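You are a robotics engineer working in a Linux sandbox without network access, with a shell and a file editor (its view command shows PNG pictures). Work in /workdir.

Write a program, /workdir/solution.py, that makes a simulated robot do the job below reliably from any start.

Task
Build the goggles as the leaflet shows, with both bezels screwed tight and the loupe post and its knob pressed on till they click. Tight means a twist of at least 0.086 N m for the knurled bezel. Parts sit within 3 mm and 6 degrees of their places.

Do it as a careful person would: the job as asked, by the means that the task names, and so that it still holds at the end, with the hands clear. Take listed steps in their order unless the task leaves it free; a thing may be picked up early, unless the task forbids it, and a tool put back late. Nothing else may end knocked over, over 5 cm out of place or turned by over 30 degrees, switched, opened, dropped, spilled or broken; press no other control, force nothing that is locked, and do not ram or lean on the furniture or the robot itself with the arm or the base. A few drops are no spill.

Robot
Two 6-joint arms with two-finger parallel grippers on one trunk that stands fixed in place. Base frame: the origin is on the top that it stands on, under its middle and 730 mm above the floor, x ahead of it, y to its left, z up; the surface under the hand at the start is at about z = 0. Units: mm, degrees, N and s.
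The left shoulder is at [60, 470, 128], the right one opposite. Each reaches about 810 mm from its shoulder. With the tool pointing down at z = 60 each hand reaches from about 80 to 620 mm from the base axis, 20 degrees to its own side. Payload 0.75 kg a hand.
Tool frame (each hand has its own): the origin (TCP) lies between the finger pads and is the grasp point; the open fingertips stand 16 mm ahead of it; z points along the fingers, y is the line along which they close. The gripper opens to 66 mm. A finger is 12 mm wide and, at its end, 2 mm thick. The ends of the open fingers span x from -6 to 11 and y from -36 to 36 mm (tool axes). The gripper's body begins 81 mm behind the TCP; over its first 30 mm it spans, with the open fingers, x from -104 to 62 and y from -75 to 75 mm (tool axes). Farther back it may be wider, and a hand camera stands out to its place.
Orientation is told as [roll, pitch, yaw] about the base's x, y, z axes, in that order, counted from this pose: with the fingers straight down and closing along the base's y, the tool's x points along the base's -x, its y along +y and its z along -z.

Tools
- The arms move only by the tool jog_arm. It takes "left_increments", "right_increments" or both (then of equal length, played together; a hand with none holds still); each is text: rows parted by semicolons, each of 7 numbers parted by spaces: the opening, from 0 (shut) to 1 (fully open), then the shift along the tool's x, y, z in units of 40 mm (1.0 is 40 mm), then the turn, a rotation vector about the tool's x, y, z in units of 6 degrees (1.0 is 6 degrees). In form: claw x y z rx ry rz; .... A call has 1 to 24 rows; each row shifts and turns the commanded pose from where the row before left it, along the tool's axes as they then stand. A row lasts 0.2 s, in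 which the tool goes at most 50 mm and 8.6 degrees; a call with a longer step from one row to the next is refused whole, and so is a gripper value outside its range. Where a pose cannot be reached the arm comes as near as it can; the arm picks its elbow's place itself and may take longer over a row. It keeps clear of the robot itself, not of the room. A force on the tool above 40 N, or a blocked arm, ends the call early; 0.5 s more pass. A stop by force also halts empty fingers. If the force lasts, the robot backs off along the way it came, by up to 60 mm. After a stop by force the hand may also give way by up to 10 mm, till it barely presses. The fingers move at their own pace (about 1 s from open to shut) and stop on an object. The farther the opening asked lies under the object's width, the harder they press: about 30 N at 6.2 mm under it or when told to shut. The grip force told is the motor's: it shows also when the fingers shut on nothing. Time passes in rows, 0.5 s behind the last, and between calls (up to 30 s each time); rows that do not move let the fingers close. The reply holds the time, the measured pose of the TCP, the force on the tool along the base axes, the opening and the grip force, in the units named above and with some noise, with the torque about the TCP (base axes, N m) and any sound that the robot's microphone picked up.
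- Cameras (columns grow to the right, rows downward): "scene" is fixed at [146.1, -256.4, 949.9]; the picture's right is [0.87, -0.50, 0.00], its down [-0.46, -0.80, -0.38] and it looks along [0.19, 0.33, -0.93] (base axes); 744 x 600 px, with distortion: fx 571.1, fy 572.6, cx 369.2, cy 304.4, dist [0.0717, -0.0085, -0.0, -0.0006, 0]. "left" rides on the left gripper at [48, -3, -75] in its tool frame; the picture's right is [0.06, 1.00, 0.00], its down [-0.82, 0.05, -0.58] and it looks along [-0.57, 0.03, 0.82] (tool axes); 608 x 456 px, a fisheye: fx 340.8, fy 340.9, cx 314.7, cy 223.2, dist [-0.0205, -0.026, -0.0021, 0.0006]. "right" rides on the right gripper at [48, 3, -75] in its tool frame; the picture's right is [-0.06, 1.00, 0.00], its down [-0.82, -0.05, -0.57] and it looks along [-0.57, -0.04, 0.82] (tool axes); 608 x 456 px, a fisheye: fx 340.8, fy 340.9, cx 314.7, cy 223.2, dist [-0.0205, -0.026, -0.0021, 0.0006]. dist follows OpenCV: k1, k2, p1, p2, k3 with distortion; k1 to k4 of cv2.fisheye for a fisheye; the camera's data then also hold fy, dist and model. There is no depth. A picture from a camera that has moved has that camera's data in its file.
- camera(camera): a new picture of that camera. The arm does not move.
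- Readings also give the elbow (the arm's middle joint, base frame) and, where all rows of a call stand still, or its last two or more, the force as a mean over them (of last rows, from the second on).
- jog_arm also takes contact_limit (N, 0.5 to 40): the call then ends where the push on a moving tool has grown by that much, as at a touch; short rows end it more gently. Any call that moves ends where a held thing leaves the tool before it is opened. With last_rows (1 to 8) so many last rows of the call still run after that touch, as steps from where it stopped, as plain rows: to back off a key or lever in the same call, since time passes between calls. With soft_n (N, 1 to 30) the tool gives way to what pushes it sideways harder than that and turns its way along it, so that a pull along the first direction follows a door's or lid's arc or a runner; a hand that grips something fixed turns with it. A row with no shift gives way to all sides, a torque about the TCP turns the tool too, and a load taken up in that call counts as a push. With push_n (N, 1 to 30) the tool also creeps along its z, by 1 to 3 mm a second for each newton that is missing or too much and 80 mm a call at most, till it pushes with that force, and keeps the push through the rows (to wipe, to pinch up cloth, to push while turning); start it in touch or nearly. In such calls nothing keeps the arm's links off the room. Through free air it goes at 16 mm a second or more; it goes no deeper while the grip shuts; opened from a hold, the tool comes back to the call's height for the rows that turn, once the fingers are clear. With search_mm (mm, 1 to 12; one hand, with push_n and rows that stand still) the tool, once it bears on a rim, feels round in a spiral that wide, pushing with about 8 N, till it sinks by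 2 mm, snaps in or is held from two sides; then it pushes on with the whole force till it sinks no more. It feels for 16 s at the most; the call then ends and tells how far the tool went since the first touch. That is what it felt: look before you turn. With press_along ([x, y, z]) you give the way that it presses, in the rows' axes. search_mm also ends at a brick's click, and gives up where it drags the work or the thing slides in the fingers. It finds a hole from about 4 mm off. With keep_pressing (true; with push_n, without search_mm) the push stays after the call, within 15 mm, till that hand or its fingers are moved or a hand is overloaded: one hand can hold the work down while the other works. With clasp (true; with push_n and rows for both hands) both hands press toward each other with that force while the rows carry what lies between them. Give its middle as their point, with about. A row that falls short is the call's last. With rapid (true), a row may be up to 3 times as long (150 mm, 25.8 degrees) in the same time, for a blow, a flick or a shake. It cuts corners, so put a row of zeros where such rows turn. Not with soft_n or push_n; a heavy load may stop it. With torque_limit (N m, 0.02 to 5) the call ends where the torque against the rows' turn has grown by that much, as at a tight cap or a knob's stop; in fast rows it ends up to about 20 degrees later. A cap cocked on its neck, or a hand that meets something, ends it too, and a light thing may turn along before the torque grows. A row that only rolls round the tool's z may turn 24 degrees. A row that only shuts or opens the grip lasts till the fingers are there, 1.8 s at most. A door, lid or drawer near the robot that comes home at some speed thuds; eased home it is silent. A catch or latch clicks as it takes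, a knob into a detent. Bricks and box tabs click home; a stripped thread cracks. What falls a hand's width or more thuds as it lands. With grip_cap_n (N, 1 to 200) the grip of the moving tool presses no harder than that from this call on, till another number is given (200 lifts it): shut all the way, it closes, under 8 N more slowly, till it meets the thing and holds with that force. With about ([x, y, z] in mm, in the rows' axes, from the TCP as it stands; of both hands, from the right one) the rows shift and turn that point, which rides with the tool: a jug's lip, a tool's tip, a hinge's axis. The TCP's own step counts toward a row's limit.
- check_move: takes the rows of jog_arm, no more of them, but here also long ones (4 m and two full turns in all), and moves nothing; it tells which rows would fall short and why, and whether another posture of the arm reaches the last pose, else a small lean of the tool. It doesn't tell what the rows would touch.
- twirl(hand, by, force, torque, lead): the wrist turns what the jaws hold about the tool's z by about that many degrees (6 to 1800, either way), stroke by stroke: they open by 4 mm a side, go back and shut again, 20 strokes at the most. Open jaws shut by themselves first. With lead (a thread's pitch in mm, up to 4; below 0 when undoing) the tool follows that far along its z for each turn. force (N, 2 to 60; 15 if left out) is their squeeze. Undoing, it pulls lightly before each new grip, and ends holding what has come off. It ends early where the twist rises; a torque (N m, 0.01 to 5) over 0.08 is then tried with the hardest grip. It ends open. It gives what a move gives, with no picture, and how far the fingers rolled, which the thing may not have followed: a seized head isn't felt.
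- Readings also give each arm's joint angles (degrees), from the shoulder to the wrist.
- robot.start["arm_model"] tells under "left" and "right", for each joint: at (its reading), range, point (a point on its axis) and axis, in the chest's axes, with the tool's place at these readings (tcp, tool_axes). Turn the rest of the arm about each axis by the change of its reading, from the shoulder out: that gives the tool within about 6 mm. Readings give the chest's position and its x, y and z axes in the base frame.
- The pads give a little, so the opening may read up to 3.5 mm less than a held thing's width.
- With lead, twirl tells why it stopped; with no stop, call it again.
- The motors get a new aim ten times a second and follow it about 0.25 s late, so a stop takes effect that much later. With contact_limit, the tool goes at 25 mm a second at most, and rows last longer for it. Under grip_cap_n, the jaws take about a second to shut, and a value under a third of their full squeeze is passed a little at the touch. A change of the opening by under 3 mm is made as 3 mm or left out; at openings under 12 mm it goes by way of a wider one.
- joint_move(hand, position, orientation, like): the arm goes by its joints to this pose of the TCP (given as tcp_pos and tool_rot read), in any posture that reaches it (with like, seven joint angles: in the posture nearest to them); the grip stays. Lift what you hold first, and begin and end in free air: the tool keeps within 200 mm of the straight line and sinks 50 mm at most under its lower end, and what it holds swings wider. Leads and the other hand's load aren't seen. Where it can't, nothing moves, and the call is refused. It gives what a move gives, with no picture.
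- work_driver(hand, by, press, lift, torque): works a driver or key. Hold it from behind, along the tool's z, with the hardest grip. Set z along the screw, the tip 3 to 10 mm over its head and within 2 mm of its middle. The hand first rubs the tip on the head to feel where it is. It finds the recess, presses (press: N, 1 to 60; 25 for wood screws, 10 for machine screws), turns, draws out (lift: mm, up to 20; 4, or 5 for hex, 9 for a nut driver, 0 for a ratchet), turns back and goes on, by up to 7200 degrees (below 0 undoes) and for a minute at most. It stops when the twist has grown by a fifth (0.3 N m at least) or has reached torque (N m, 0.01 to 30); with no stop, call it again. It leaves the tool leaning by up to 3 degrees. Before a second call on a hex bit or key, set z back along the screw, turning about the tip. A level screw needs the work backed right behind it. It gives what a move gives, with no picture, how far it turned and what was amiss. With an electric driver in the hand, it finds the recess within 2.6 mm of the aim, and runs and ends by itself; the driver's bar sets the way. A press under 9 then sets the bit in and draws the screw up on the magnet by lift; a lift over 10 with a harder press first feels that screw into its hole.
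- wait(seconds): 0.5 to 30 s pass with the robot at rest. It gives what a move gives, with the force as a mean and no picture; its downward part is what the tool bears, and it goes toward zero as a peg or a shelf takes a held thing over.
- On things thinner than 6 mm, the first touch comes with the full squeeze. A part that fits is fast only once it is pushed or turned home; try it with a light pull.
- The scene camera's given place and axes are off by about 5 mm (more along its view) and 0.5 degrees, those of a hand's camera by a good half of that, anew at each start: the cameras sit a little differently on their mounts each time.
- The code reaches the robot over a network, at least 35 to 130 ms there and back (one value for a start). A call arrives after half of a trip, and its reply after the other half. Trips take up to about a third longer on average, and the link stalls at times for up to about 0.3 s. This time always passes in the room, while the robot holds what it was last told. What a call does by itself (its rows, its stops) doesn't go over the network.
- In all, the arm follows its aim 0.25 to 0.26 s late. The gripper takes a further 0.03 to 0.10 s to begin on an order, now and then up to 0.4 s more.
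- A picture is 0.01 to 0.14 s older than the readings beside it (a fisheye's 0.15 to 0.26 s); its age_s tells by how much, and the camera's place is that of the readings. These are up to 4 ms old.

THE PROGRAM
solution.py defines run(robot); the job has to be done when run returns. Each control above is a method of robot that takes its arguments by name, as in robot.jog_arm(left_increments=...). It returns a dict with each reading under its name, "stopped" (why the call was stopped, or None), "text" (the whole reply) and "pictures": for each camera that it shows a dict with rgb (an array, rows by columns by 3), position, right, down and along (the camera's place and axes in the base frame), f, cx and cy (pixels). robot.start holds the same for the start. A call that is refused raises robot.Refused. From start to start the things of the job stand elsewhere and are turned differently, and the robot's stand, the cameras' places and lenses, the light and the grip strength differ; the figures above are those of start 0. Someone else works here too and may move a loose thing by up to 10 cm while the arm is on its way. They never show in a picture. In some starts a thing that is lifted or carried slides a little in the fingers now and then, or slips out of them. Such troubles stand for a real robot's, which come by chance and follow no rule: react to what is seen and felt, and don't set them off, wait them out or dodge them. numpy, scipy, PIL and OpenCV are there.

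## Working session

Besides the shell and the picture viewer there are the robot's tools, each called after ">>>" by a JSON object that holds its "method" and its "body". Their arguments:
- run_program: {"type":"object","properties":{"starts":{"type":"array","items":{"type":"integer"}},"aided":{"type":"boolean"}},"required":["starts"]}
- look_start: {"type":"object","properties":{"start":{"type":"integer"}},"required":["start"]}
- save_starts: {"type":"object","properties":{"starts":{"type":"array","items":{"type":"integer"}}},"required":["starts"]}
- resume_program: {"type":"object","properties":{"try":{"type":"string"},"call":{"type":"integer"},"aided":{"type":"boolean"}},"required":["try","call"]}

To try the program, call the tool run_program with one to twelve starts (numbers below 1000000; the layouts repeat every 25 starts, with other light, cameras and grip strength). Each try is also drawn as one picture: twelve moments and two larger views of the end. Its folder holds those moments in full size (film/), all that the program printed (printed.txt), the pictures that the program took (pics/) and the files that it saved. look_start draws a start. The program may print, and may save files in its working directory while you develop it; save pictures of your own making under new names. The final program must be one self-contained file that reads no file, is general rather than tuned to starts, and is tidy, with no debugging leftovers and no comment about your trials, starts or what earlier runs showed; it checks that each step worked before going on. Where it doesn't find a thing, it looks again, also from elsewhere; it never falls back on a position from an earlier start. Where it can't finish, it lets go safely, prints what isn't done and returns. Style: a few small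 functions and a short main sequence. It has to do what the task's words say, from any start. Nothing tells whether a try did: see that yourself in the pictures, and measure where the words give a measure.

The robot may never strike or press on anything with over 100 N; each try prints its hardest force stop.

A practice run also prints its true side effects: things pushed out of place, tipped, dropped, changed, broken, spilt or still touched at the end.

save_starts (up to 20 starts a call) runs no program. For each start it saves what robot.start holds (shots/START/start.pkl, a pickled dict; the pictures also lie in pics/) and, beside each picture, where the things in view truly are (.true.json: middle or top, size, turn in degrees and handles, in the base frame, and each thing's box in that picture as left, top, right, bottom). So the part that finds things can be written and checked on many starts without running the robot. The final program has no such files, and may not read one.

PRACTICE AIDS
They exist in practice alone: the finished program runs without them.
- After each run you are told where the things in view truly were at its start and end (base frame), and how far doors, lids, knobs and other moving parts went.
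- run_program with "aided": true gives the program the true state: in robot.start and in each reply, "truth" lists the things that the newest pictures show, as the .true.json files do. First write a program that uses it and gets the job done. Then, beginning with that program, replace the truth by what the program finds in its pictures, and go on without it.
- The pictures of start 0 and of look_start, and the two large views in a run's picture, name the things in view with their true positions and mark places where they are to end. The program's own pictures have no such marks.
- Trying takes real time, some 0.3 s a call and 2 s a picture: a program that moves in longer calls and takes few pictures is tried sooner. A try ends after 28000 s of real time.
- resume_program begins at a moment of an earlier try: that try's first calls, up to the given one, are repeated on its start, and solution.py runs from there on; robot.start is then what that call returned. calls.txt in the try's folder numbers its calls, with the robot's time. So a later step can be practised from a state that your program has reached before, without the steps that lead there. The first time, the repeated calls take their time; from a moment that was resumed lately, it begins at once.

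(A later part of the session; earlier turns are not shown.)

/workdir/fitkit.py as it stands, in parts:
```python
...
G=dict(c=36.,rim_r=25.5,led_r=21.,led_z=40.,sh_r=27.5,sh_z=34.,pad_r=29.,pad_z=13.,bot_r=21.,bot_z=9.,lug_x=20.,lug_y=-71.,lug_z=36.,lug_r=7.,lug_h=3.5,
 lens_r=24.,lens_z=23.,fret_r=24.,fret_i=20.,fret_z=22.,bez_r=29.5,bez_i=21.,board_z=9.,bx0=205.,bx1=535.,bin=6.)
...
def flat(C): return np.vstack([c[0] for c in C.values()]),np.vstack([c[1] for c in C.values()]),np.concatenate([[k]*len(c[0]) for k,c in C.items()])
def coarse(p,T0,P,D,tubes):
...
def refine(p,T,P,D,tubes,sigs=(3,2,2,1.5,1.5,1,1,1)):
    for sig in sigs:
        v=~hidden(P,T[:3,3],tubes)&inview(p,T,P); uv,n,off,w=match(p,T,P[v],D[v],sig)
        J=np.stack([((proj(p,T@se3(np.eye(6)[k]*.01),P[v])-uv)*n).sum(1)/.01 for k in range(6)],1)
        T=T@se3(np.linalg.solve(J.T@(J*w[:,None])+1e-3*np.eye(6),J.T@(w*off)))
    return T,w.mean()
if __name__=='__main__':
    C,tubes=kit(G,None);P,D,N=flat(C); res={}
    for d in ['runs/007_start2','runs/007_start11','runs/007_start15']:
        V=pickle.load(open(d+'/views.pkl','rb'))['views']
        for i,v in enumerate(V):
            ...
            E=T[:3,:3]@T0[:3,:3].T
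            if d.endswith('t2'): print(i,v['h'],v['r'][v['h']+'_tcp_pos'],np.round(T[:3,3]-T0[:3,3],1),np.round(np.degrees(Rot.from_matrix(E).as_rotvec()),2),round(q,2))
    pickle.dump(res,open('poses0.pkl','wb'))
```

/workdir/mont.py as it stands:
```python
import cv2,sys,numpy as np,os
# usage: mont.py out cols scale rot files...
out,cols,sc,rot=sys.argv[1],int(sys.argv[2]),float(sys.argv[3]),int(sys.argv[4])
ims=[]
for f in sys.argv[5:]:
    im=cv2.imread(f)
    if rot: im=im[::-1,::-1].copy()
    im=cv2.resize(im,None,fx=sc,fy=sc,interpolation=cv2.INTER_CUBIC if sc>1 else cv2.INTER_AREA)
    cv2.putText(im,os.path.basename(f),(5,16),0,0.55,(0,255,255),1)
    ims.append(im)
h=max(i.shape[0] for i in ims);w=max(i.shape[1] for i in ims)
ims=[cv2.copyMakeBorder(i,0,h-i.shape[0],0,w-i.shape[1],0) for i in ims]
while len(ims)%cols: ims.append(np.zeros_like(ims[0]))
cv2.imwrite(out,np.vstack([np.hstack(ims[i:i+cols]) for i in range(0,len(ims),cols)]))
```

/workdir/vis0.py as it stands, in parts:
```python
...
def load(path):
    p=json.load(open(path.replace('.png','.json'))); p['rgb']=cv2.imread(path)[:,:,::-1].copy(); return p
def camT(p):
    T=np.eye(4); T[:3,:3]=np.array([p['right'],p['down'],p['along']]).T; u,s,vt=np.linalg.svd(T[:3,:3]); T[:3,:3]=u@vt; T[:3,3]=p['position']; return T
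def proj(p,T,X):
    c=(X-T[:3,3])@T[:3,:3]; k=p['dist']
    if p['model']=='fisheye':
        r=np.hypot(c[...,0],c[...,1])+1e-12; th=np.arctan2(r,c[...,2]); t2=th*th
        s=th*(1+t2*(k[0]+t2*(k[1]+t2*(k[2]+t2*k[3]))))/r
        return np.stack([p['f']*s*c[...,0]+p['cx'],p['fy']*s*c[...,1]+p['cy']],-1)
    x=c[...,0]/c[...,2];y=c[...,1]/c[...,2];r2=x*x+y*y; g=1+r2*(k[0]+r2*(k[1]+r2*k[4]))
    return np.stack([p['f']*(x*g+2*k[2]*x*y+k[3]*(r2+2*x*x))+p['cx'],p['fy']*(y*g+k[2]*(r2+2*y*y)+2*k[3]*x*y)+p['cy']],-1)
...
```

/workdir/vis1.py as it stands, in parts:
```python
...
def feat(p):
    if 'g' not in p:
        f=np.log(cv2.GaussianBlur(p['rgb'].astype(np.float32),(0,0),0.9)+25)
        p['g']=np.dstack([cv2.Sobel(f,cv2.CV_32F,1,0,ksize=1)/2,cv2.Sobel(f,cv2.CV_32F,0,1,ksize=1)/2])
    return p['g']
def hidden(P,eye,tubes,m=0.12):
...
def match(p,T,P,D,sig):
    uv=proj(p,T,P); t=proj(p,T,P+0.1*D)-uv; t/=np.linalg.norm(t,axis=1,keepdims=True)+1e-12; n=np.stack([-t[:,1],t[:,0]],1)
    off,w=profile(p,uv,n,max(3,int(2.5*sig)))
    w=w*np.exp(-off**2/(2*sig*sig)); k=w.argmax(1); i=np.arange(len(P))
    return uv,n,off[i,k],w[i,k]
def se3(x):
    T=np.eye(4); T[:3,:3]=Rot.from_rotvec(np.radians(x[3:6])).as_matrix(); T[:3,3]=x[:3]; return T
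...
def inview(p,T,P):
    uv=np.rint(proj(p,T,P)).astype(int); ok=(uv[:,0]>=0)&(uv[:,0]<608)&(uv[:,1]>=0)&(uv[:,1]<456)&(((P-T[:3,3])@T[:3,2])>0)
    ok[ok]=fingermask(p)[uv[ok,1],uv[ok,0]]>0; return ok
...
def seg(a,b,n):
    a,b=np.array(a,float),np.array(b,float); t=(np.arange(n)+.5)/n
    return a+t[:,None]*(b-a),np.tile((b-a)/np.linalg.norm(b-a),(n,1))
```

View /tmp/m.png

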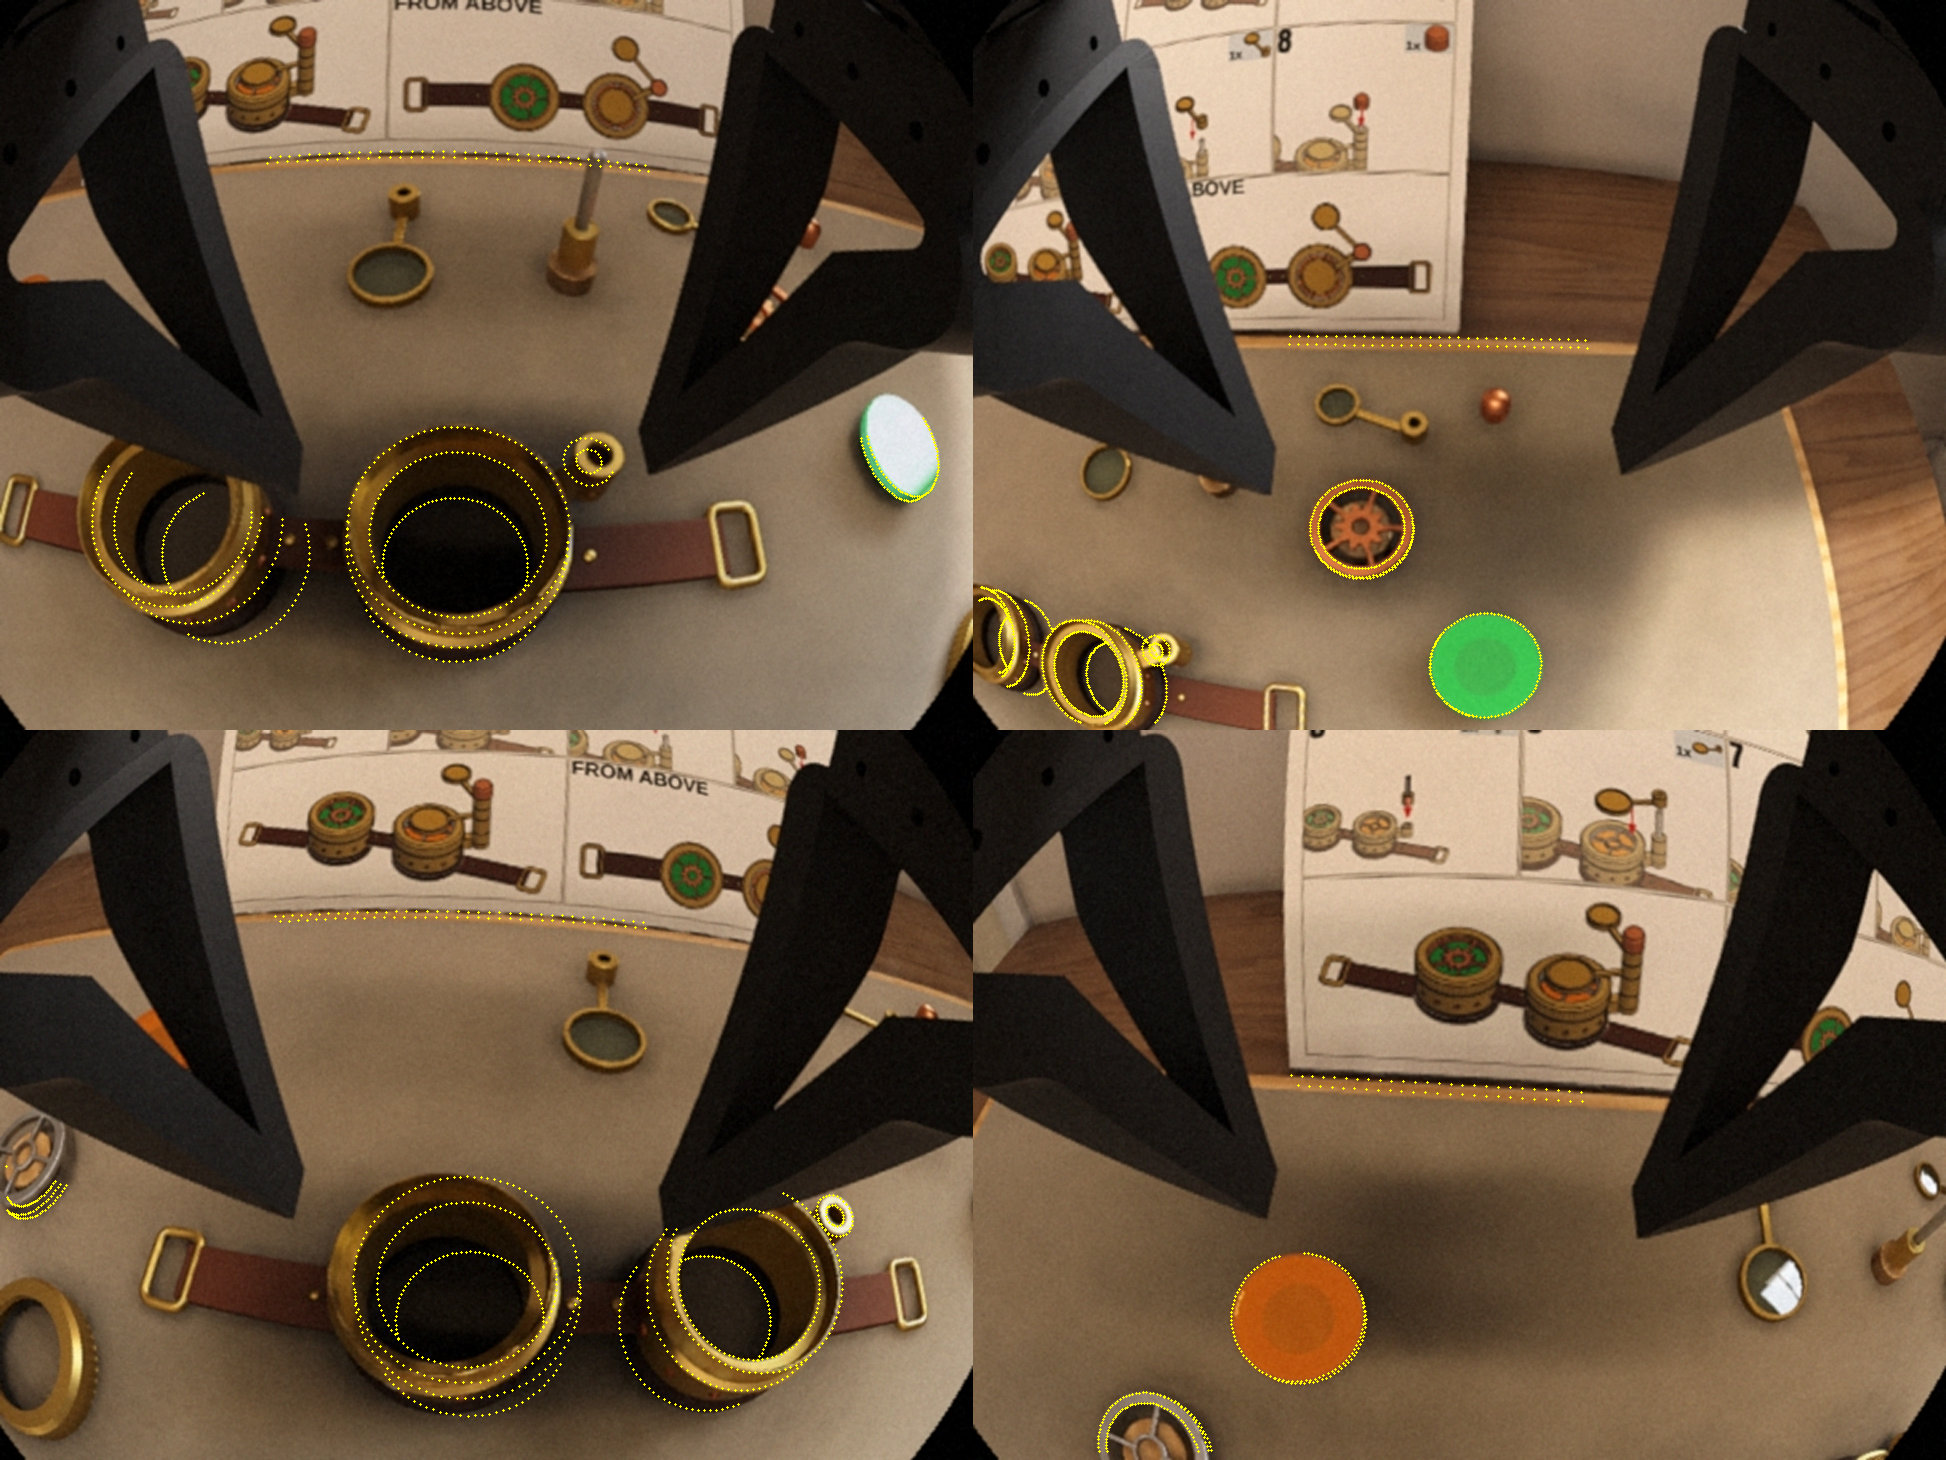

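```bash
cd /workdir; cat > fitkit2.py <<'E'
from fitkit import *
import fitkit
G.update(c=38.5,lug_y=-76,lug_x=21,bin=7,bu0=120,bu1=136,buw=15,buz=11,st_w=10,st_z0=20,st_z1=12)
_k=kit
def kit2(G):
    C,t=_k(G,None); g=type('o',(),G)
    for s in (1,-1):
        C['bu1%d'%s]=seg((315,50+s*g.bu1,g.buz),(335,50+s*g.bu1,g.buz),14)
        for e in(1,-1):
            C['buw%d%d'%(s,e)]=seg((325+e*g.buw,50+s*123,g.buz),(325+e*g.buw,50+s*132,g.buz),8)
            C['st%d%d'%(s,e)]=seg((325+e*g.st_w,50+s*72,g.st_z0),(325+e*g.st_w,50+s*112,g.st_z1),20)
    return C,t
DS=['runs/007_start2','runs/007_start11','runs/007_start15']
VV={d:pickle.load(open(d+'/views.pkl','rb'))['views'] for d in DS}
if __name__=='__main__':
  C,tubes=kit2(G);P,D,N=flat(C); res={}
  for d in DS:
    for i,v in enumerate(VV[d]):
        p=v['pic'];T=coarse(p,camT(p),P,D,tubes);res[d,i],q=refine(p,T,P,D,tubes,(4,3,3,2,2))
  keys=[k for k in G if k not in('lens_r','fret_r','board_z','bez_r','bez_i','bx0','bx1','bu0','pad_z')]
  for it,sig in enumerate([3,3,2.5,2,2,2,1.5,1.5,1.5,1.2,1.2,1,1,1,1]):
    C,tubes=kit2(G);P,D,N=flat(C); dP=[(flat(kit2({**G,k:G[k]+.01})[0])[0]-P) for k in keys]
    H=np.eye(len(keys))*5;b=np.zeros(len(keys));Q=[];S={}
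    for (d,i),T in res.items():
        p=VV[d][i]['pic'];v=~hidden(P,T[:3,3],tubes)&inview(p,T,P); uv,n,off,w=match(p,T,P[v],D[v],sig)
        J=np.stack([((proj(p,T@se3(np.eye(6)[k]*.01),P[v])-uv)*n).sum(1)/.01 for k in range(6)],1)
        K=np.stack([((proj(p,T,P[v]+e[v])-uv)*n).sum(1)/.01 for e in dP],1)
        A=np.linalg.inv(J.T@(J*w[:,None])+1e-2*np.eye(6));B=J.T@(K*w[:,None]);c=J.T@(w*off)
        H+=K.T@(K*w[:,None])-B.T@A@B;b+=K.T@(w*off)-B.T@A@c;S[d,i]=(A,B,c);Q.append(w.mean())
    dx=np.linalg.solve(H,b)
    for k,e in zip(keys,dx):G[k]+=e
    for key,(A,B,c) in S.items(): res[key]=res[key]@se3(A@(c-B@dx))
    if it in(4,8):
        C,tubes=kit2(G);P,D,N=flat(C)
        for (d,i),T in list(res.items()):
            p=VV[d][i]['pic'];T1,q1=refine(p,T,P,D,tubes,(1.5,1.5,1));T2,q2=refine(p,coarse(p,camT(p),P,D,tubes),P,D,tubes); res[d,i]=T1 if q1>q2 else T2
  print(np.mean(Q),{k:round(float(v),2) for k,v in G.items()})
  pickle.dump((res,G),open('poses1.pkl','wb'))
  for (d,i),T in res.items():
    v=VV[d][i];T0=camT(v['pic']);E=T[:3,:3]@T0[:3,:3].T
    if d.endswith('t2'): print(i,v['h'],v['r'][v['h']+'_tcp_pos'],np.round(T[:3,3]-T0[:3,3],1),np.round(np.degrees(Rot.from_matrix(E).as_rotvec()),2),round(Q[list(res).index((d,i))],2))
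E
time python3 fitkit2.py
```

```text
0.7793728212943773 {'c': 38.69, 'rim_r': 24.71, 'led_r': 20.33, 'led_z': 40.09, 'sh_r': 27.96, 'sh_z': 35.31, 'pad_r': 28.73, 'pad_z': 13.0, 'bot_r': 20.43, 'bot_z': 12.92, 'lug_x': 21.81, 'lug_y': -76.48, 'lug_z': 35.17, 'lug_r': 6.89, 'lug_h': 2.96, 'lens_r': 24.0, 'lens_z': 21.29, 'fret_r': 24.0, 'fret_i': 19.02, 'fret_z': 20.48, 'bez_r': 29.5, 'bez_i': 21.0, 'board_z': 9.0, 'bx0': 205.0, 'bx1': 535.0, 'bin': 8.6, 'bu0': 120.0, 'bu1': 136.41, 'buw': 15.32, 'buz': 9.4, 'st_w': 10.22, 'st_z0': 10.43, 'st_z1': 10.16}
0 right [328.7, 7.7, 121.6] [ 0.1  0.2 -0.8] [-0.68 -0.93  2.42] 0.78
1 right [329.0, 7.7, 121.8] [ 0.1  0.3 -0.8] [-0.7  -0.93  2.4 ] 0.78
2 right [329.4, 8.4, 86.1] [-0.2  0.3 -0.8] [-0.64 -0.9   2.7 ] 0.72
3 right [329.1, 8.3, 121.2] [ 0.1  0.3 -0.9] [-0.7  -0.92  2.4 ] 0.78
4 right [330.1, -30.1, 130.4] [ 0.7  1.1 -1. ] [-0.98 -0.82  2.53] 0.8
5 right [328.9, 7.9, 121.5] [ 0.   0.5 -0.9] [-0.68 -0.93  2.41] 0.78
6 right [329.1, 7.9, 121.5] [ 0.   0.5 -1. ] [-0.69 -0.93  2.4 ] 0.78
7 right [329.4, 8.7, 122.0] [-0.9  1.5 -0.5] [-0.79 -1.4   2.25] 0.77
8 right [329.4, 8.6, 121.9] [-1.6  2.9  1.2] [-1.01 -1.58  2.39] 0.74
9 right [328.8, 9.4, 118.6] [-0.1 -0.5 -0.6] [-0.62 -0.66  2.47] 0.76
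10 right [328.7, 8.9, 122.6] [-3.3 -1.1 -0.4] [-0.31 -1.46  2.39] 0.78
11 right [328.5, 8.8, 108.8] [-0.4  0.1 -2.4] [-0.78 -1.56  2.96] 0.75
12 right [328.6, -11.1, 121.8] [-0.2  1.2 -2.1] [-0.54 -0.77  2.32] 0.77
13 right [328.8, 9.3, 108.2] [0.6 0.2 0.5] [-0.95 -0.92  2.62] 0.74
14 right [381.7, -70.8, 178.5] [-2.2  2.1 -1.2] [-1.35 -1.4   2.12] 0.86
15 right [380.6, -138.9, 184.1] [-0.6  1.7  0.1] [-1.61 -1.04  2.38] 0.83
16 right [379.2, -141.0, 123.4] [-1.6 -0.6 -1.1] [-1.03 -1.33  2.8 ] 0.78
17 right [330.5, -171.4, 138.5] [-1.7 -0.9 -1.5] [-1.   -1.45  2.84] 0.75
18 right [280.4, -149.9, 205.5] [5.6 0.2 1.5] [-1.05 -0.15  2.62] 0.75
19 right [418.3, -70.7, 132.1] [-2.9  2.2 -1.4] [-1.51 -1.59  2.46] 0.85
20 right [379.9, -200.5, 137.6] [-0.5  1.1  0.8] [-1.61 -1.24  2.95] 0.76
21 right [280.2, -52.0, 193.8] [3.6 1.  0.9] [-0.89 -0.49  2.36] 0.79
22 left [327.3, 93.8, 123.3] [-1.6 -8.7 -9.1] [-0.25 -4.68  1.98] 0.75
23 left [330.4, 90.6, 207.1] [ -0.2 -10.4  -9. ] [ 0.02 -4.56  3.09] 0.81
24 left [329.6, 90.6, 127.1] [-0.9 -9.1 -8.8] [-0.24 -4.43  2.02] 0.76
25 left [328.8, 90.9, 92.3] [-1.9 -8.5 -8.8] [-0.44 -4.49  1.6 ] 0.73
26 left [328.0, 92.6, 110.6] [-1.6 -8.7 -9.1] [-0.27 -4.73  1.86] 0.75
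27 left [330.1, 128.6, 137.3] [-0.3 -9.5 -8.4] [ 0.19 -4.52  2.  ] 0.79
28 left [327.9, 93.0, 123.5] [-1.4 -8.8 -8.7] [-0.26 -4.67  1.98] 0.75
29 left [328.8, 62.8, 122.8] [-2.3 -9.5 -9.2] [-0.24 -4.74  2.24] 0.74
30 left [328.8, 90.6, 114.2] [-2.1 -8.6 -9.1] [-0.26 -4.79  1.91] 0.76
31 left [328.5, 90.5, 115.0] [-4.3 -6.5 -8.1] [ 0.33 -5.04  1.98] 0.76
32 left [328.4, 90.4, 115.4] [-9.3 -4.4 -6.3] [ 0.08 -5.46  2.11] 0.71
33 left [328.9, 90.9, 116.1] [ -4.2 -13.3  -9.2] [-0.15 -5.34  2.13] 0.77
34 left [329.2, 91.3, 116.3] [ -4.7 -16.6  -5.6] [ 0.17 -4.25  2.05] 0.76
35 left [328.3, 91.0, 115.7] [ -2.2 -10.4  -8.5] [ 0.65 -3.33  1.95] 0.75
36 left [328.4, 92.1, 123.1] [-2.  -8.1 -8.9] [-0.53 -5.51  1.83] 0.77
37 left [329.7, 111.0, 115.3] [ -5.5  -8.9 -12.6] [ 1.75 -5.4   2.5 ] 0.77
38 left [328.9, 90.7, 115.6] [  0.3 -10.1  -4.2] [-1.71 -3.98  0.87] 0.74
39 left [379.7, 170.8, 183.3] [ -2.7 -11.1  -8.3] [ 1.42 -5.44  2.62] 0.86
40 left [380.6, 239.1, 189.1] [-1.1 -7.3 -6.6] [ 1.53 -5.16  2.47] 0.89
41 left [378.5, 240.1, 128.0] [-1.7 -5.5 -7.3] [ 0.89 -5.2   1.7 ] 0.87
42 left [331.3, 270.5, 142.3] [-0.6 -5.6 -6.2] [ 1.13 -5.06  1.83] 0.84
43 left [279.9, 251.0, 209.3] [  0.3 -10.   -5. ] [ 1.28 -5.01  2.77] 0.79
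44 left [416.2, 171.9, 133.1] [ -4.9  -7.2 -10. ] [ 0.98 -5.96  1.91] 0.89
45 left [379.3, 299.8, 140.9] [-1.  -9.2 -4.2] [ 1.7  -4.59  1.58] 0.81
46 left [279.6, 152.5, 193.6] [  2.4 -10.7  -5.7] [ 0.19 -4.19  2.43] 0.79
real	3m41.080s
user	3m33.903s
sys	0m2.225s
```

```bash
cd /workdir; sed -i 's|f=np.log(cv2.GaussianBlur(p\[.rgb.\].astype(np.float32),(0,0),0.9)+25)|f=cv2.GaussianBlur(p["rgb"].astype(np.float32),(0,0),0.8); nrm=cv2.GaussianBlur(f.mean(2),(0,0),8)[...,None]+25|; s|ksize=1)/2\])|ksize=1)/2])/nrm|' vis1.py; grep -n "nrm" vis1.py
cat > fitkit3.py <<'E'
from fitkit2 import *
res,G1=pickle.load(open('poses1.pkl','rb')); G.update(G1); G.update(lens_z=23,fret_z=22)
keys=[k for k in G if k not in('lens_z','fret_z','board_z','bez_r','bez_i','bx0','bx1','bu0','pad_z')]
for it,sig in enumerate([2,2,1.5,1.5,1.5,1.2,1.2,1,1,1,1,.8,.8,.8]):
    C,tubes=kit2(G);P,D,N=flat(C); dP=[(flat(kit2({**G,k:G[k]+.01})[0])[0]-P) for k in keys]
    H=np.eye(len(keys))*5;b=np.zeros(len(keys));Q=[];S={};st={}
    for (d,i),T in res.items():
        p=VV[d][i]['pic'];v=~hidden(P,T[:3,3],tubes)&inview(p,T,P); uv,n,off,w=match(p,T,P[v],D[v],sig)
        J=np.stack([((proj(p,T@se3(np.eye(6)[k]*.01),P[v])-uv)*n).sum(1)/.01 for k in range(6)],1)
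        K=np.stack([((proj(p,T,P[v]+e[v])-uv)*n).sum(1)/.01 for e in dP],1)
        A=np.linalg.inv(J.T@(J*w[:,None])+1e-2*np.eye(6));B=J.T@(K*w[:,None]);c=J.T@(w*off)
        H+=K.T@(K*w[:,None])-B.T@A@B;b+=K.T@(w*off)-B.T@A@c;S[d,i]=(A,B,c);Q.append(w.mean())
        for k,ww in zip(N[v],w): st.setdefault(k,[]).append(ww)
    dx=np.linalg.solve(H,b)*1.5
    for k,e in zip(keys,dx):G[k]+=e
    for key,(A,B,c) in S.items(): res[key]=res[key]@se3(1.5*A@(c-B@dx/1.5))
print(np.mean(Q),{k:round(float(v),2) for k,v in G.items()});print({str(k):round(float(np.mean(v)),2) for k,v in st.items()})
pickle.dump((res,G,{k:np.linalg.inv(s[0]) for k,s in S.items()}),open('poses2.pkl','wb'))
E
time python3 fitkit3.py
cat > kin.py <<'E'
from vis1 import *
R0=np.diag([-1.,1,-1])
def rot(rpy): return Rot.from_euler('xyz',rpy,degrees=True).as_matrix()@R0
def pose(p,R): T=np.eye(4);T[:3,:3]=R;T[:3,3]=p;return T
JJ=[0,1,3,4,5,6]
def fk(m,q):
    T=np.eye(4);T[2,3]=128; ax=[];pt=[]
    for j,a in zip(JJ,q):
        w=np.array(m['axis'][j]);w/=np.linalg.norm(w);c=np.array(m['point'][j]);ax.append(T[:3,:3]@w);pt.append(T[:3,:3]@c+T[:3,3])
        R=Rot.from_rotvec(w*np.radians(a-m['at'][j])).as_matrix();T=T@pose(c-R@c,R)
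    return T@pose(m['tcp'],np.array(m['tool_axes']).T),np.array(ax),np.array(pt)
def diff(A,B): return np.r_[A[:3,3]-B[:3,3],np.degrees(Rot.from_matrix(A[:3,:3]@B[:3,:3].T).as_rotvec())]
E
cat > t.py <<'E'
from kin import *
np.set_printoptions(precision=2,suppress=True,linewidth=160)
D=pickle.load(open('runs/007_start2/views.pkl','rb'))
for v in D['views'][::5]:
    h=v['h'];r=v['r'];q=np.array(r[h+'_joint angles'])[JJ];T,ax,pt=fk(D['start']['arm_model'][h],q);Tr=pose(r[h+'_tcp_pos'],rot(r[h+'_tool_rot']))
    M=np.linalg.inv(Tr)@camT(v['pic'])
    print(h,q,diff(T,Tr),M[:3,3],M[:3,2])
E
python3 t.py
```

```text
5:        f=cv2.GaussianBlur(p["rgb"].astype(np.float32),(0,0),0.8); nrm=cv2.GaussianBlur(f.mean(2),(0,0),8)[...,None]+25
6:        p['g']=np.dstack([cv2.Sobel(f,cv2.CV_32F,1,0,ksize=1)/2,cv2.Sobel(f,cv2.CV_32F,0,1,ksize=1)/2])/nrm
0.7515590221797782 {'c': 38.87, 'rim_r': 24.81, 'led_r': 20.63, 'led_z': 39.69, 'sh_r': 28.0, 'sh_z': 35.44, 'pad_r': 29.17, 'pad_z': 13.0, 'bot_r': 20.52, 'bot_z': 12.16, 'lug_x': 21.93, 'lug_y': -76.82, 'lug_z': 35.2, 'lug_r': 6.76, 'lug_h': 3.59, 'lens_r': 23.64, 'lens_z': 23.0, 'fret_r': 23.55, 'fret_i': 19.26, 'fret_z': 22.0, 'bez_r': 29.5, 'bez_i': 21.0, 'board_z': 9.0, 'bx0': 205.0, 'bx1': 535.0, 'bin': 8.65, 'bu0': 120.0, 'bu1': 136.85, 'buw': 15.44, 'buz': 8.92, 'st_w': 10.36, 'st_z0': 10.23, 'st_z1': 9.89}
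{'rimL': 0.68, 'ledL': 0.93, 'shL': 0.8, 'padL': 0.58, 'botL': 0.66, 'rimR': 0.71, 'ledR': 0.93, 'shR': 0.8, 'padR': 0.54, 'botR': 0.68, 'lug': 0.83, 'lugh': 0.77, 'lensg': 0.82, 'lensbg': 0.61, 'b1': 0.89, 'b1i': 0.62, 'bu11': 0.78, 'buw11': 0.65, 'st11': 0.8, 'buw1-1': 0.7, 'st1-1': 0.85, 'bu1-1': 0.72, 'buw-11': 0.62, 'st-11': 0.78, 'buw-1-1': 0.75, 'st-1-1': 0.85, 'fretc': 0.78, 'fretbc': 0.46, 'fretic': 0.77, 'lenso': 0.7, 'lensbo': 0.61, 'b0i': 0.73, 'frets': 0.62, 'fretbs': 0.65, 'fretis': 0.77}
right [60.7 44.6 41.2 -0.1 95.4 60.4] [-0.15  0.09  0.46  0.01 -0.04  0.04] [ 46.65   3.5  -75.98] [-0.57 -0.04  0.82]
right [60.7 44.7 41.2 -0.1 95.3 60.4] [-0.19  0.18 -0.4  -0.09 -0.04  0.04] [ 46.65   3.34 -75.87] [-0.57 -0.04  0.82]
right [ 60.7  45.1  40.1   0.1  96.  140.6] [-0.2   0.34  0.38  0.   -0.06 -0.03] [ 48.2    3.85 -75.94] [-0.57 -0.03  0.82]
right [45.9 22.2 67.7  0.  92.3 45.9] [ 0.14 -0.17  0.11  0.02 -0.01  0.03] [ 46.82   3.19 -76.22] [-0.57 -0.03  0.82]
right [ 40.2  14.5  88.3  -0.1  79.2 -19.6] [-0.07  0.29 -0.11 -0.07  0.02 -0.02] [ 46.57   2.52 -75.95] [-0.57 -0.03  0.82]
left [54.7 24.5 81.8  0.  74.3 54.3] [-0.29  0.05  0.08 -0.02 -0.   -0.05] [ 46.68  -2.59 -74.68] [-0.57  0.03  0.82]
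left [54.7 24.5 77.4  0.  80.1 54.7] [ 0.13 -0.25  0.64 -0.07  0.    0.06] [ 46.54  -2.88 -74.74] [-0.57  0.03  0.82]
left [49.3 14.7 94.5 15.1 58.4 42.4] [-0.59 -0.05 -0.84  0.04  0.11 -0.08] [ 46.9   -2.47 -74.52] [-0.57  0.03  0.82]
left [35.7  8.4 86.8  0.1 86.7 35.8] [ 0.    0.21  0.18 -0.07 -0.05  0.07] [ 46.91  -2.69 -74.58] [-0.57  0.03  0.82]
left [ 28.    3.9 102.1   0.1  75.9 -31.9] [-0.09  0.09  0.03  0.02 -0.01 -0.04] [ 47.28  -2.14 -74.66] [-0.57  0.03  0.82]
real	0m27.426s
user	0m25.951s
sys	0m0.953s
```

```bash
cd /workdir; cat > t.py <<'E'
from kin import *
np.set_printoptions(precision=2,suppress=True,linewidth=160)
for s in range(0,25,3):
  r=pickle.load(open(f'shots/{s}/start.pkl','rb'))
  for h in('left','right'):
    Tr=pose(r[h+'_tcp_pos'],rot(r[h+'_tool_rot']));M=np.linalg.inv(Tr)@camT(r['pictures'][h])
    print(s,h,M[:3,3],M[:3,2],M[:3,0], np.array(r['arm_model'][h]['point'][1]))
# structure of reported camera: T_rep = N * Ttool * M ?
for d in ['runs/007_start2','runs/007_start11']:
  D=pickle.load(open(d+'/views.pkl','rb'))
  for h in('left','right'):
    V=[v for v in D['views'] if v['h']==h]
    TT=[pose(v['r'][h+'_tcp_pos'],rot(v['r'][h+'_tool_rot'])) for v in V];M0=np.linalg.inv(TT[0])@camT(V[0]['pic'])
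    def f(x):
        o=[]
        for T,v in zip(TT,V):
            C=T@M0@se3(x[:6]);C[:3,3]+=x[6:9];C[:3,:3]=Rot.from_rotvec(np.radians(x[9:])).as_matrix()@C[:3,:3];o.append(diff(C,camT(v['pic']))*[1,1,1,3,3,3])
        return np.r_[np.ravel(o),x*.01]
    s=least_squares(f,np.zeros(12));print(h,s.x,s.fun[:-12].reshape(-1,6).std(0))
E
python3 t.py
```

```text
0 left [ 48.17  -2.91 -74.83] [-0.57  0.03  0.82] [0.06 1.   0.  ] [ 60. 470.   0.]
0 right [ 48.01   2.19 -75.6 ] [-0.57 -0.04  0.82] [-0.06  1.    0.  ] [  60. -470.    0.]
3 left [ 46.57  -2.86 -74.14] [-0.57  0.03  0.82] [ 0.06  1.   -0.  ] [ 60. 470.   0.]
3 right [ 46.85   3.6  -76.25] [-0.57 -0.03  0.82] [-0.06  1.   -0.  ] [  60. -470.    0.]
6 left [ 48.47  -2.93 -74.32] [-0.57  0.04  0.82] [0.06 1.   0.  ] [ 60. 470.   0.]
6 right [ 48.22   1.91 -75.89] [-0.57 -0.03  0.82] [-0.06  1.   -0.  ] [  60. -470.    0.]
9 left [ 47.71  -3.33 -74.75] [-0.57  0.03  0.82] [0.06 1.   0.  ] [ 60. 470.   0.]
9 right [ 47.48   1.99 -75.44] [-0.57 -0.03  0.82] [-0.06  1.    0.  ] [  60. -470.    0.]
12 left [ 47.51  -3.36 -74.85] [-0.57  0.03  0.82] [0.06 1.   0.  ] [ 60. 470.   0.]
12 right [ 46.85   2.33 -76.13] [-0.57 -0.03  0.82] [-0.06  1.    0.  ] [  60. -470.    0.]
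15 left [ 47.65  -3.73 -74.62] [-0.57  0.03  0.82] [ 0.06  1.   -0.  ] [ 60. 470.   0.]
15 right [ 47.09   1.9  -76.24] [-0.57 -0.03  0.82] [-0.06  1.    0.  ] [  60. -470.    0.]
18 left [ 48.25  -3.   -74.52] [-0.57  0.03  0.82] [ 0.06  1.   -0.  ] [ 60. 470.   0.]
18 right [ 48.01   2.19 -75.8 ] [-0.57 -0.04  0.82] [-0.06  1.    0.  ] [  60. -470.    0.]
21 left [ 46.88  -3.5  -74.55] [-0.57  0.03  0.82] [0.06 1.   0.  ] [ 60. 470.   0.]
21 right [ 46.45   2.8  -76.14] [-0.57 -0.04  0.82] [-0.06  1.    0.  ] [  60. -470.    0.]
24 left [ 46.85  -3.07 -74.64] [-0.57  0.03  0.82] [ 0.06  1.   -0.  ] [ 60. 470.   0.]
24 right [ 46.85   3.   -75.94] [-0.57 -0.03  0.82] [-0.06  1.   -0.  ] [  60. -470.    0.]
left [-0.06 -0.17 -0.96 -0.04  0.05  0.02  0.78  0.16 -0.91 -0.03  0.03 -0.04] [0.19 0.16 0.16 0.08 0.08 0.08]
right [-0.72 -1.28  0.19  0.02  0.13 -0.11  0.8   0.53  0.89 -0.04  0.02 -0.17] [0.13 0.17 0.14 0.1  0.08 0.09]
left [-0.05  0.98 -0.18  0.14  0.1   0.   -0.83  0.01 -0.88 -0.05 -0.08 -0.04] [0.13 0.15 0.16 0.08 0.1  0.09]
right [ 0.69  0.27  1.29  0.1   0.12 -0.09 -0.97 -0.63  0.94 -0.04 -0.09 -0.13] [0.17 0.11 0.16 0.07 0.09 0.08]
```

```bash
cd /workdir; cat > errfit.py <<'E'
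from kin import *
np.set_printoptions(precision=2,suppress=True,linewidth=190)
res,G,INF=pickle.load(open('poses2.pkl','rb'))
def mount(h):
    s=1 if h=='left' else -1
    al=np.array([-.572,.033*s,.82]);ri=np.array([.06*s,1,0]);al/=np.linalg.norm(al);ri-=al*(al@ri);ri/=np.linalg.norm(ri)
    return pose([47.5,-3*s,-75.3],np.array([ri,np.cross(al,ri),al]).T)
def ik(m,q,T):
    q=q.copy()
    for _ in range(4):
        F,ax,pt=fk(m,q);J=np.vstack([np.radians(np.cross(ax,F[:3,3]-pt)).T,ax.T]);q+=np.linalg.solve(J,diff(T,F))
    return q
def grav(m,q):
    F,ax,pt=fk(m,q); g=np.array([0,0,-1.])
    # masses at upper arm mid, forearm mid, hand
    ms=[(1,(pt[1]+pt[2])/2,.8),(3,(pt[2]+pt[4])/2,.7),(5,F[:3,3]+F[:3,:3]@np.array([-10,0,-115]),.9)]
    return np.array([sum(mm*9.81e-3*np.cross(c-pt[j],g)@ax[j] for k,c,mm in ms if j<=k) for j in range(6)])
if __name__=='__main__':
 for d in ['runs/007_start2','runs/007_start11','runs/007_start15']:
  D=pickle.load(open(d+'/views.pkl','rb'))
  for h in('left','right'):
    m=D['start']['arm_model'][h];I=[i for i,v in enumerate(D['views']) if v['h']==h];Q=[]
    for i in I:
        r=D['views'][i]['r'];Q.append(ik(m,np.array(r[h+'_joint angles'])[JJ],pose(r[h+'_tcp_pos'],rot(r[h+'_tool_rot']))))
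    TAU=[grav(m,q) for q in Q]
    W=[np.linalg.cholesky(np.linalg.inv(np.linalg.inv(INF[d,i])*9+np.diag([.3,.3,.3,.06,.06,.06])**2)).T for i in I]
    for name,sd in dict(off=[3]*6+[5]*3+[3]*3+[1e-3]*5+[1e-3]*6,comp=[3]*6+[5]*3+[3]*3+[3]*5+[1e-3]*6,base=[3]*6+[5]*3+[3]*3+[3]*5+[5,5,5,1,1,1]).items():
        def errs(x):
            o=[]
            for i,q,t in zip(I,Q,TAU):
                C=se3(x[17:23])@fk(m,q+x[:6]+np.r_[0,x[12:17]]*t)[0]@se3(x[6:12])@mount(h);E=np.linalg.inv(res[d,i])@C
                o.append(np.r_[E[:3,3],np.degrees(Rot.from_matrix(E[:3,:3]).as_rotvec())])
            return np.array(o)
        s=least_squares(lambda x:np.r_[np.einsum('nij,nj->ni',W,errs(x)).ravel(),x/sd],np.zeros(23),loss='soft_l1')
        print(d[-2:],h,name,round(s.cost),'off',s.x[:6],'mount',s.x[6:12],'comp',s.x[12:17],'base',s.x[17:] if name=='base' else '','err',np.median(np.abs(errs(s.x)),0))
E
time python3 errfit.py
```

```text
t2 left off 133 off [ 2.42 -0.29  0.6  -3.96 -2.8   2.66] mount [-4.87  2.61  4.83  0.08 -0.35 -2.63] comp [ 0. -0.  0. -0. -0.] base  err [0.52 0.66 0.74 0.26 0.11 0.07]
t2 left comp 124 off [ 2.35 -1.21  0.8  -3.96 -2.7   2.62] mount [-4.71  1.98  5.81  0.05 -0.33 -2.59] comp [ 0.11 -0.05  0.72  0.16  0.81] base  err [0.57 0.68 0.71 0.21 0.13 0.05]
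t2 left base 49 off [ 2.04 -0.44 -0.53 -3.82 -2.74  2.03] mount [-5.59  3.02  6.14  0.2  -0.32 -2.  ] comp [0.04 0.08 0.51 0.4  1.17] base [-3.51 -2.86 -2.62  0.62  0.05  0.89] err [0.33 0.61 0.46 0.26 0.08 0.06]
t2 right off 52 off [ 0.65  0.03 -0.13 -1.78 -0.02 -0.91] mount [-1.52  1.19 -0.88  0.26  0.24 -0.91] comp [-0. -0. -0.  0.  0.] base  err [0.28 1.12 0.36 0.34 0.07 0.03]
t2 right comp 51 off [ 0.65  0.23  0.82 -1.76 -0.04 -0.91] mount [-1.34  1.06 -1.58  0.23  0.22 -0.91] comp [-0.01 -0.27 -0.59  0.18  0.34] base  err [0.25 1.15 0.4  0.36 0.06 0.03]
t2 right base 39 off [ 0.71 -1.33 -0.27 -1.89  0.15 -0.95] mount [-1.32  0.74  0.93  0.12  0.   -0.95] comp [0.02 0.08 0.13 0.32 0.94] base [-0.84  0.42 -4.18 -0.87  0.81 -0.16] err [0.23 0.81 0.32 0.23 0.06 0.03]
11 left off 172 off [ 1.25  0.73 -0.84 -3.98  0.49 -0.46] mount [-2.02  2.29 -5.88 -0.24  0.08  0.47] comp [ 0. -0. -0.  0.  0.] base  err [0.44 2.35 0.96 0.76 0.12 0.07]
11 left comp 166 off [ 1.26  0.59  0.87 -3.97  0.26 -0.45] mount [-1.96  2.29 -6.28 -0.29  0.23  0.45] comp [ 0.01 -0.43 -1.    0.37  3.54] base  err [0.27 2.37 0.89 0.76 0.12 0.08]
11 left base 144 off [ 1.3  -2.76  1.54 -4.19  0.3  -0.44] mount [-1.64  2.84 -5.6  -0.12 -0.01  0.44] comp [ 0.11 -0.36 -0.64  0.16  2.73] base [-0.9  -1.18 -9.83  1.47  1.51  0.07] err [0.49 1.74 0.79 0.61 0.11 0.11]
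11 right off 133 off [-0.39 -0.16  0.75  1.05 -1.11 -0.15] mount [-1.86  0.71  2.44  0.57  0.18 -0.15] comp [ 0.  0. -0. -0.  0.] base  err [0.38 1.69 0.75 0.68 0.12 0.04]
11 right comp 115 off [-0.35 -1.53  0.05  0.98 -1.47 -0.12] mount [-2.38  1.09  3.78  0.72  0.42 -0.12] comp [ 0.11  0.34  0.03 -0.35  4.99] base  err [0.35 1.72 0.41 0.62 0.08 0.05]
11 right base 106 off [-0.17 -2.13  0.6   1.06 -1.7  -0.15] mount [-2.25  1.29  4.7   0.71  0.25 -0.15] comp [ 0.08  0.18 -0.07  0.02  2.09] base [-0.29 -2.98 -2.85 -0.99  0.78 -0.21] err [0.29 1.52 0.47 0.5  0.07 0.07]
15 left off 70 off [-1.21  0.31 -1.1   1.49  2.7  -1.81] mount [-3.56  3.44 -1.49 -0.14 -0.07  1.82] comp [-0. -0. -0.  0.  0.] base  err [0.45 0.25 0.44 0.07 0.12 0.06]
15 left comp 59 off [-1.22  1.1  -0.53  1.54  2.8  -1.82] mount [-3.5   3.69 -1.48 -0.12 -0.14  1.82] comp [-0.1  -0.2  -0.07  0.2   0.91] base  err [0.5  0.31 0.29 0.06 0.07 0.07]
15 left base 18 off [-0.87 -0.2   0.17  1.24  2.74 -1.43] mount [-2.94  3.18 -1.05 -0.18 -0.24  1.43] comp [ 0.   -0.23  0.14  0.34  0.8 ] base [ 1.72  1.51  2.18 -0.26  0.45 -0.4 ] err [0.2  0.25 0.16 0.04 0.07 0.04]
15 right off 79 off [ 0.51 -0.09  0.19 -0.91 -0.83  0.36] mount [-5.6   0.75  3.63  0.15  0.01  0.37] comp [ 0. -0. -0. -0.  0.] base  err [0.39 1.3  0.67 0.48 0.08 0.04]
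15 right comp 73 off [ 0.52 -0.75  0.72 -0.93 -1.08  0.37] mount [-5.7   0.92  3.52  0.22  0.14  0.38] comp [ 0.06 -0.05 -0.31 -0.44  1.2 ] base  err [0.33 1.21 0.47 0.44 0.09 0.06]
15 right base 63 off [ 0.64 -1.95 -0.22 -1.02 -0.89  0.27] mount [-5.6   0.64  4.42  0.06 -0.03  0.27] comp [ 0.05  0.16 -0.27 -0.37  1.36] base [-1.19 -0.85 -6.91 -1.23  0.95 -0.34] err [0.39 1.03 0.38 0.35 0.09 0.06]
real	0m55.659s
user	0m53.428s
sys	0m0.131s
```

```bash
cd /workdir
cat > solution.py <<'E'
import sys; sys.path.insert(0,'/workdir')
from kin import *
from errfit import ik
np.set_printoptions(precision=2,suppress=True,linewidth=190)
def run(robot):
    h='right'; m=robot.start['arm_model'][h]; log=open('log.txt','w')
    def meas(r): return ik(m,np.array(r[h+'_joint angles'])[JJ],pose(r[h+'_tcp_pos'],rot(r[h+'_tool_rot'])))
    robot.joint_move(hand='left',position=[300,300,250],orientation=[0,0,0])
    r=robot.joint_move(hand=h,position=[345,-27,110],orientation=[0,0,0])
    st={'T':pose([345,-27,110],R0)}; qc=ik(m,meas(r),st['T']); q0=qc.copy()
    def go(qs,g=1):
        rows=[]
        for q in qs:
            T=fk(m,q)[0];E=np.linalg.inv(st['T'])@T;st['T']=T
            rows.append('%f '%g+' '.join('%f'%v for v in np.r_[E[:3,3]/40,np.degrees(Rot.from_matrix(E[:3,:3]).as_rotvec())/6]))
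        return robot.jog_arm(right_increments=';'.join(rows))
    for j,step,n in ((0,.05,14),(1,.2,16),(2,.1,16),(3,.1,10),(4,.1,10),(5,.1,8)):
        out=[]
        for s in [1]*n+[-1]*(n+4)+[1]*4:
            qc[j]+=s*step; r=go([qc]); q=meas(r); out.append((qc[j]-q0[j],q[j]-q0[j]))
        print('joint',j,' '.join('%.2f:%.2f'%o for o in out),'\n  all',q-qc,file=log)
    pics={}
    r=robot.joint_move(hand=h,position=[300,-300,150],orientation=[0,20,0])
    for g in (1,.72,.45,.22,0):
        r=robot.jog_arm(right_increments='%f 0 0 0 0 0 0'%g); robot.wait(seconds=.5); r=robot.wait(seconds=.5)
        pics[g]=(r[h+'_gripper_width'],robot.camera(camera=h)['pictures'][h]); print(g,r[h+'_gripper_width'],r[h+'_grasp_force'],file=log)
    pickle.dump(pics,open('fing.pkl','wb')); log.close()
E
cat > last.sh <<'E'
ls -d /workdir/runs/* | tail -${1:-1}
E
```

```text
(no output)
```

>>> {"method": "run_program", "body": {"starts": [15], "aided": true}}

```text
start 15: the program crashed; ended at 0 s after 0 calls; force stops 0; side effects: none; picture: runs/008_start15/film.png
truly, at the start (base frame, mm): goggle frame middle [325.0, 50.0, 27.0], turned -90.0 degrees; green lens middle [350.0, -165.0, 21.0], turned -90.0 degrees; orange lens middle [415.0, 220.0, 21.0], turned -90.0 degrees; copper cog fret middle [415.0, -110.0, 21.0], turned -90.0 degrees; silver cross fret middle [350.0, 265.0, 21.0], turned -90.0 degrees; large loupe middle [436.0, 65.0, 15.0], turned -70.0 degrees; small loupe middle [472.0, 271.0, 15.0], turned 179.0 degrees; knurled bezel middle [275.0, 225.0, 15.0], turned -90.0 degrees; knurled bezel middle [274.0, -215.0, 15.0], turned 69.0 degrees; loupe post middle [440.0, -35.0, 40.0], turned -90.0 degrees; copper knob middle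 [498.0, 61.0, 17.0], turned 161.0 degrees; beige project board middle [370.0, 50.0, 10.0], turned -90.0 degrees; goggles leaflet middle [643.0, 44.0, 133.0], turned -90.0 degrees
truly, at the end (base frame, mm): goggle frame middle [325.0, 50.0, 27.0], turned -90.0 degrees; green lens middle [350.0, -165.0, 21.0], turned -90.0 degrees; orange lens middle [415.0, 220.0, 21.0], turned -90.0 degrees; copper cog fret middle [415.0, -110.0, 21.0], turned -90.0 degrees; silver cross fret middle [350.0, 265.0, 21.0], turned -90.0 degrees; large loupe middle [436.0, 65.0, 15.0], turned -70.0 degrees; small loupe middle [472.0, 271.0, 15.0], turned 179.0 degrees; knurled bezel middle [275.0, 225.0, 15.0], turned -90.0 degrees; knurled bezel middle [274.0, -215.0, 15.0], turned 69.0 degrees; loupe post middle [440.0, -35.0, 40.0], turned -90.0 degrees; copper knob middle [498.0, 61.0, 17.0], turned 161.0 degrees; beige project board middle [370.0, 50.0, 10.0], turned -90.0 degrees; goggles leaflet middle [643.0, 44.0, 133.0], turned -90.0 degrees
Traceback (most recent call last):
  File "solution.py", line 3, in <module>
    from errfit import ik
  File "/workdir/errfit.py", line 3, in <module>
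    res,G,INF=pickle.load(open('poses2.pkl','rb'))
                          ~~~~^^^^^^^^^^^^^^^^^^^
FileNotFoundError: [Errno 2] No such file or directory: 'poses2.pkl'
```

```bash
cd /workdir; D=$(sh last.sh); cat $D/log.txt; python3 mont.py /tmp/m.png 3 1.1 1 $(ls $D/pics/*right.png)
```

```text
cat: /workdir/runs/008_start15/log.txt: No such file or directory
```

View /tmp/m.png

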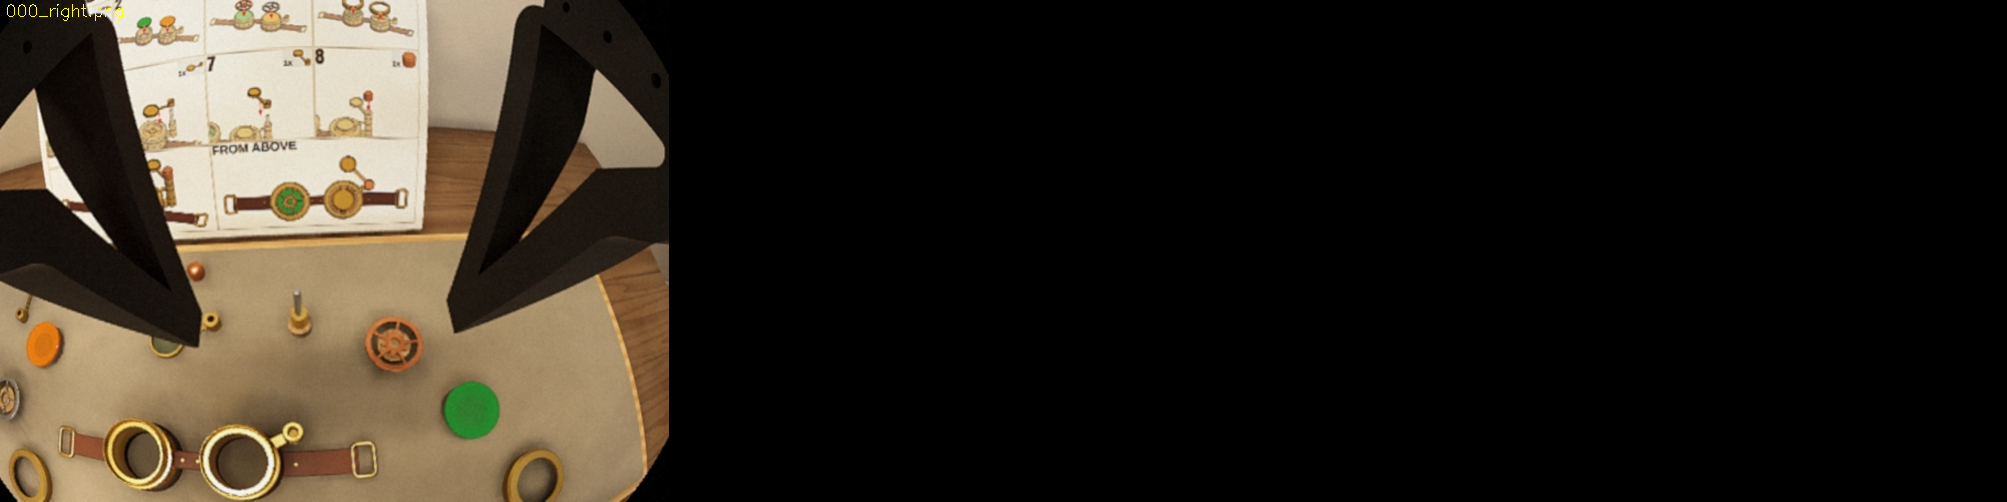

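```bash
cd /workdir; sed -i "s|open('poses2.pkl'|open('/workdir/poses2.pkl'|" errfit.py
```

```text
(no output)
```

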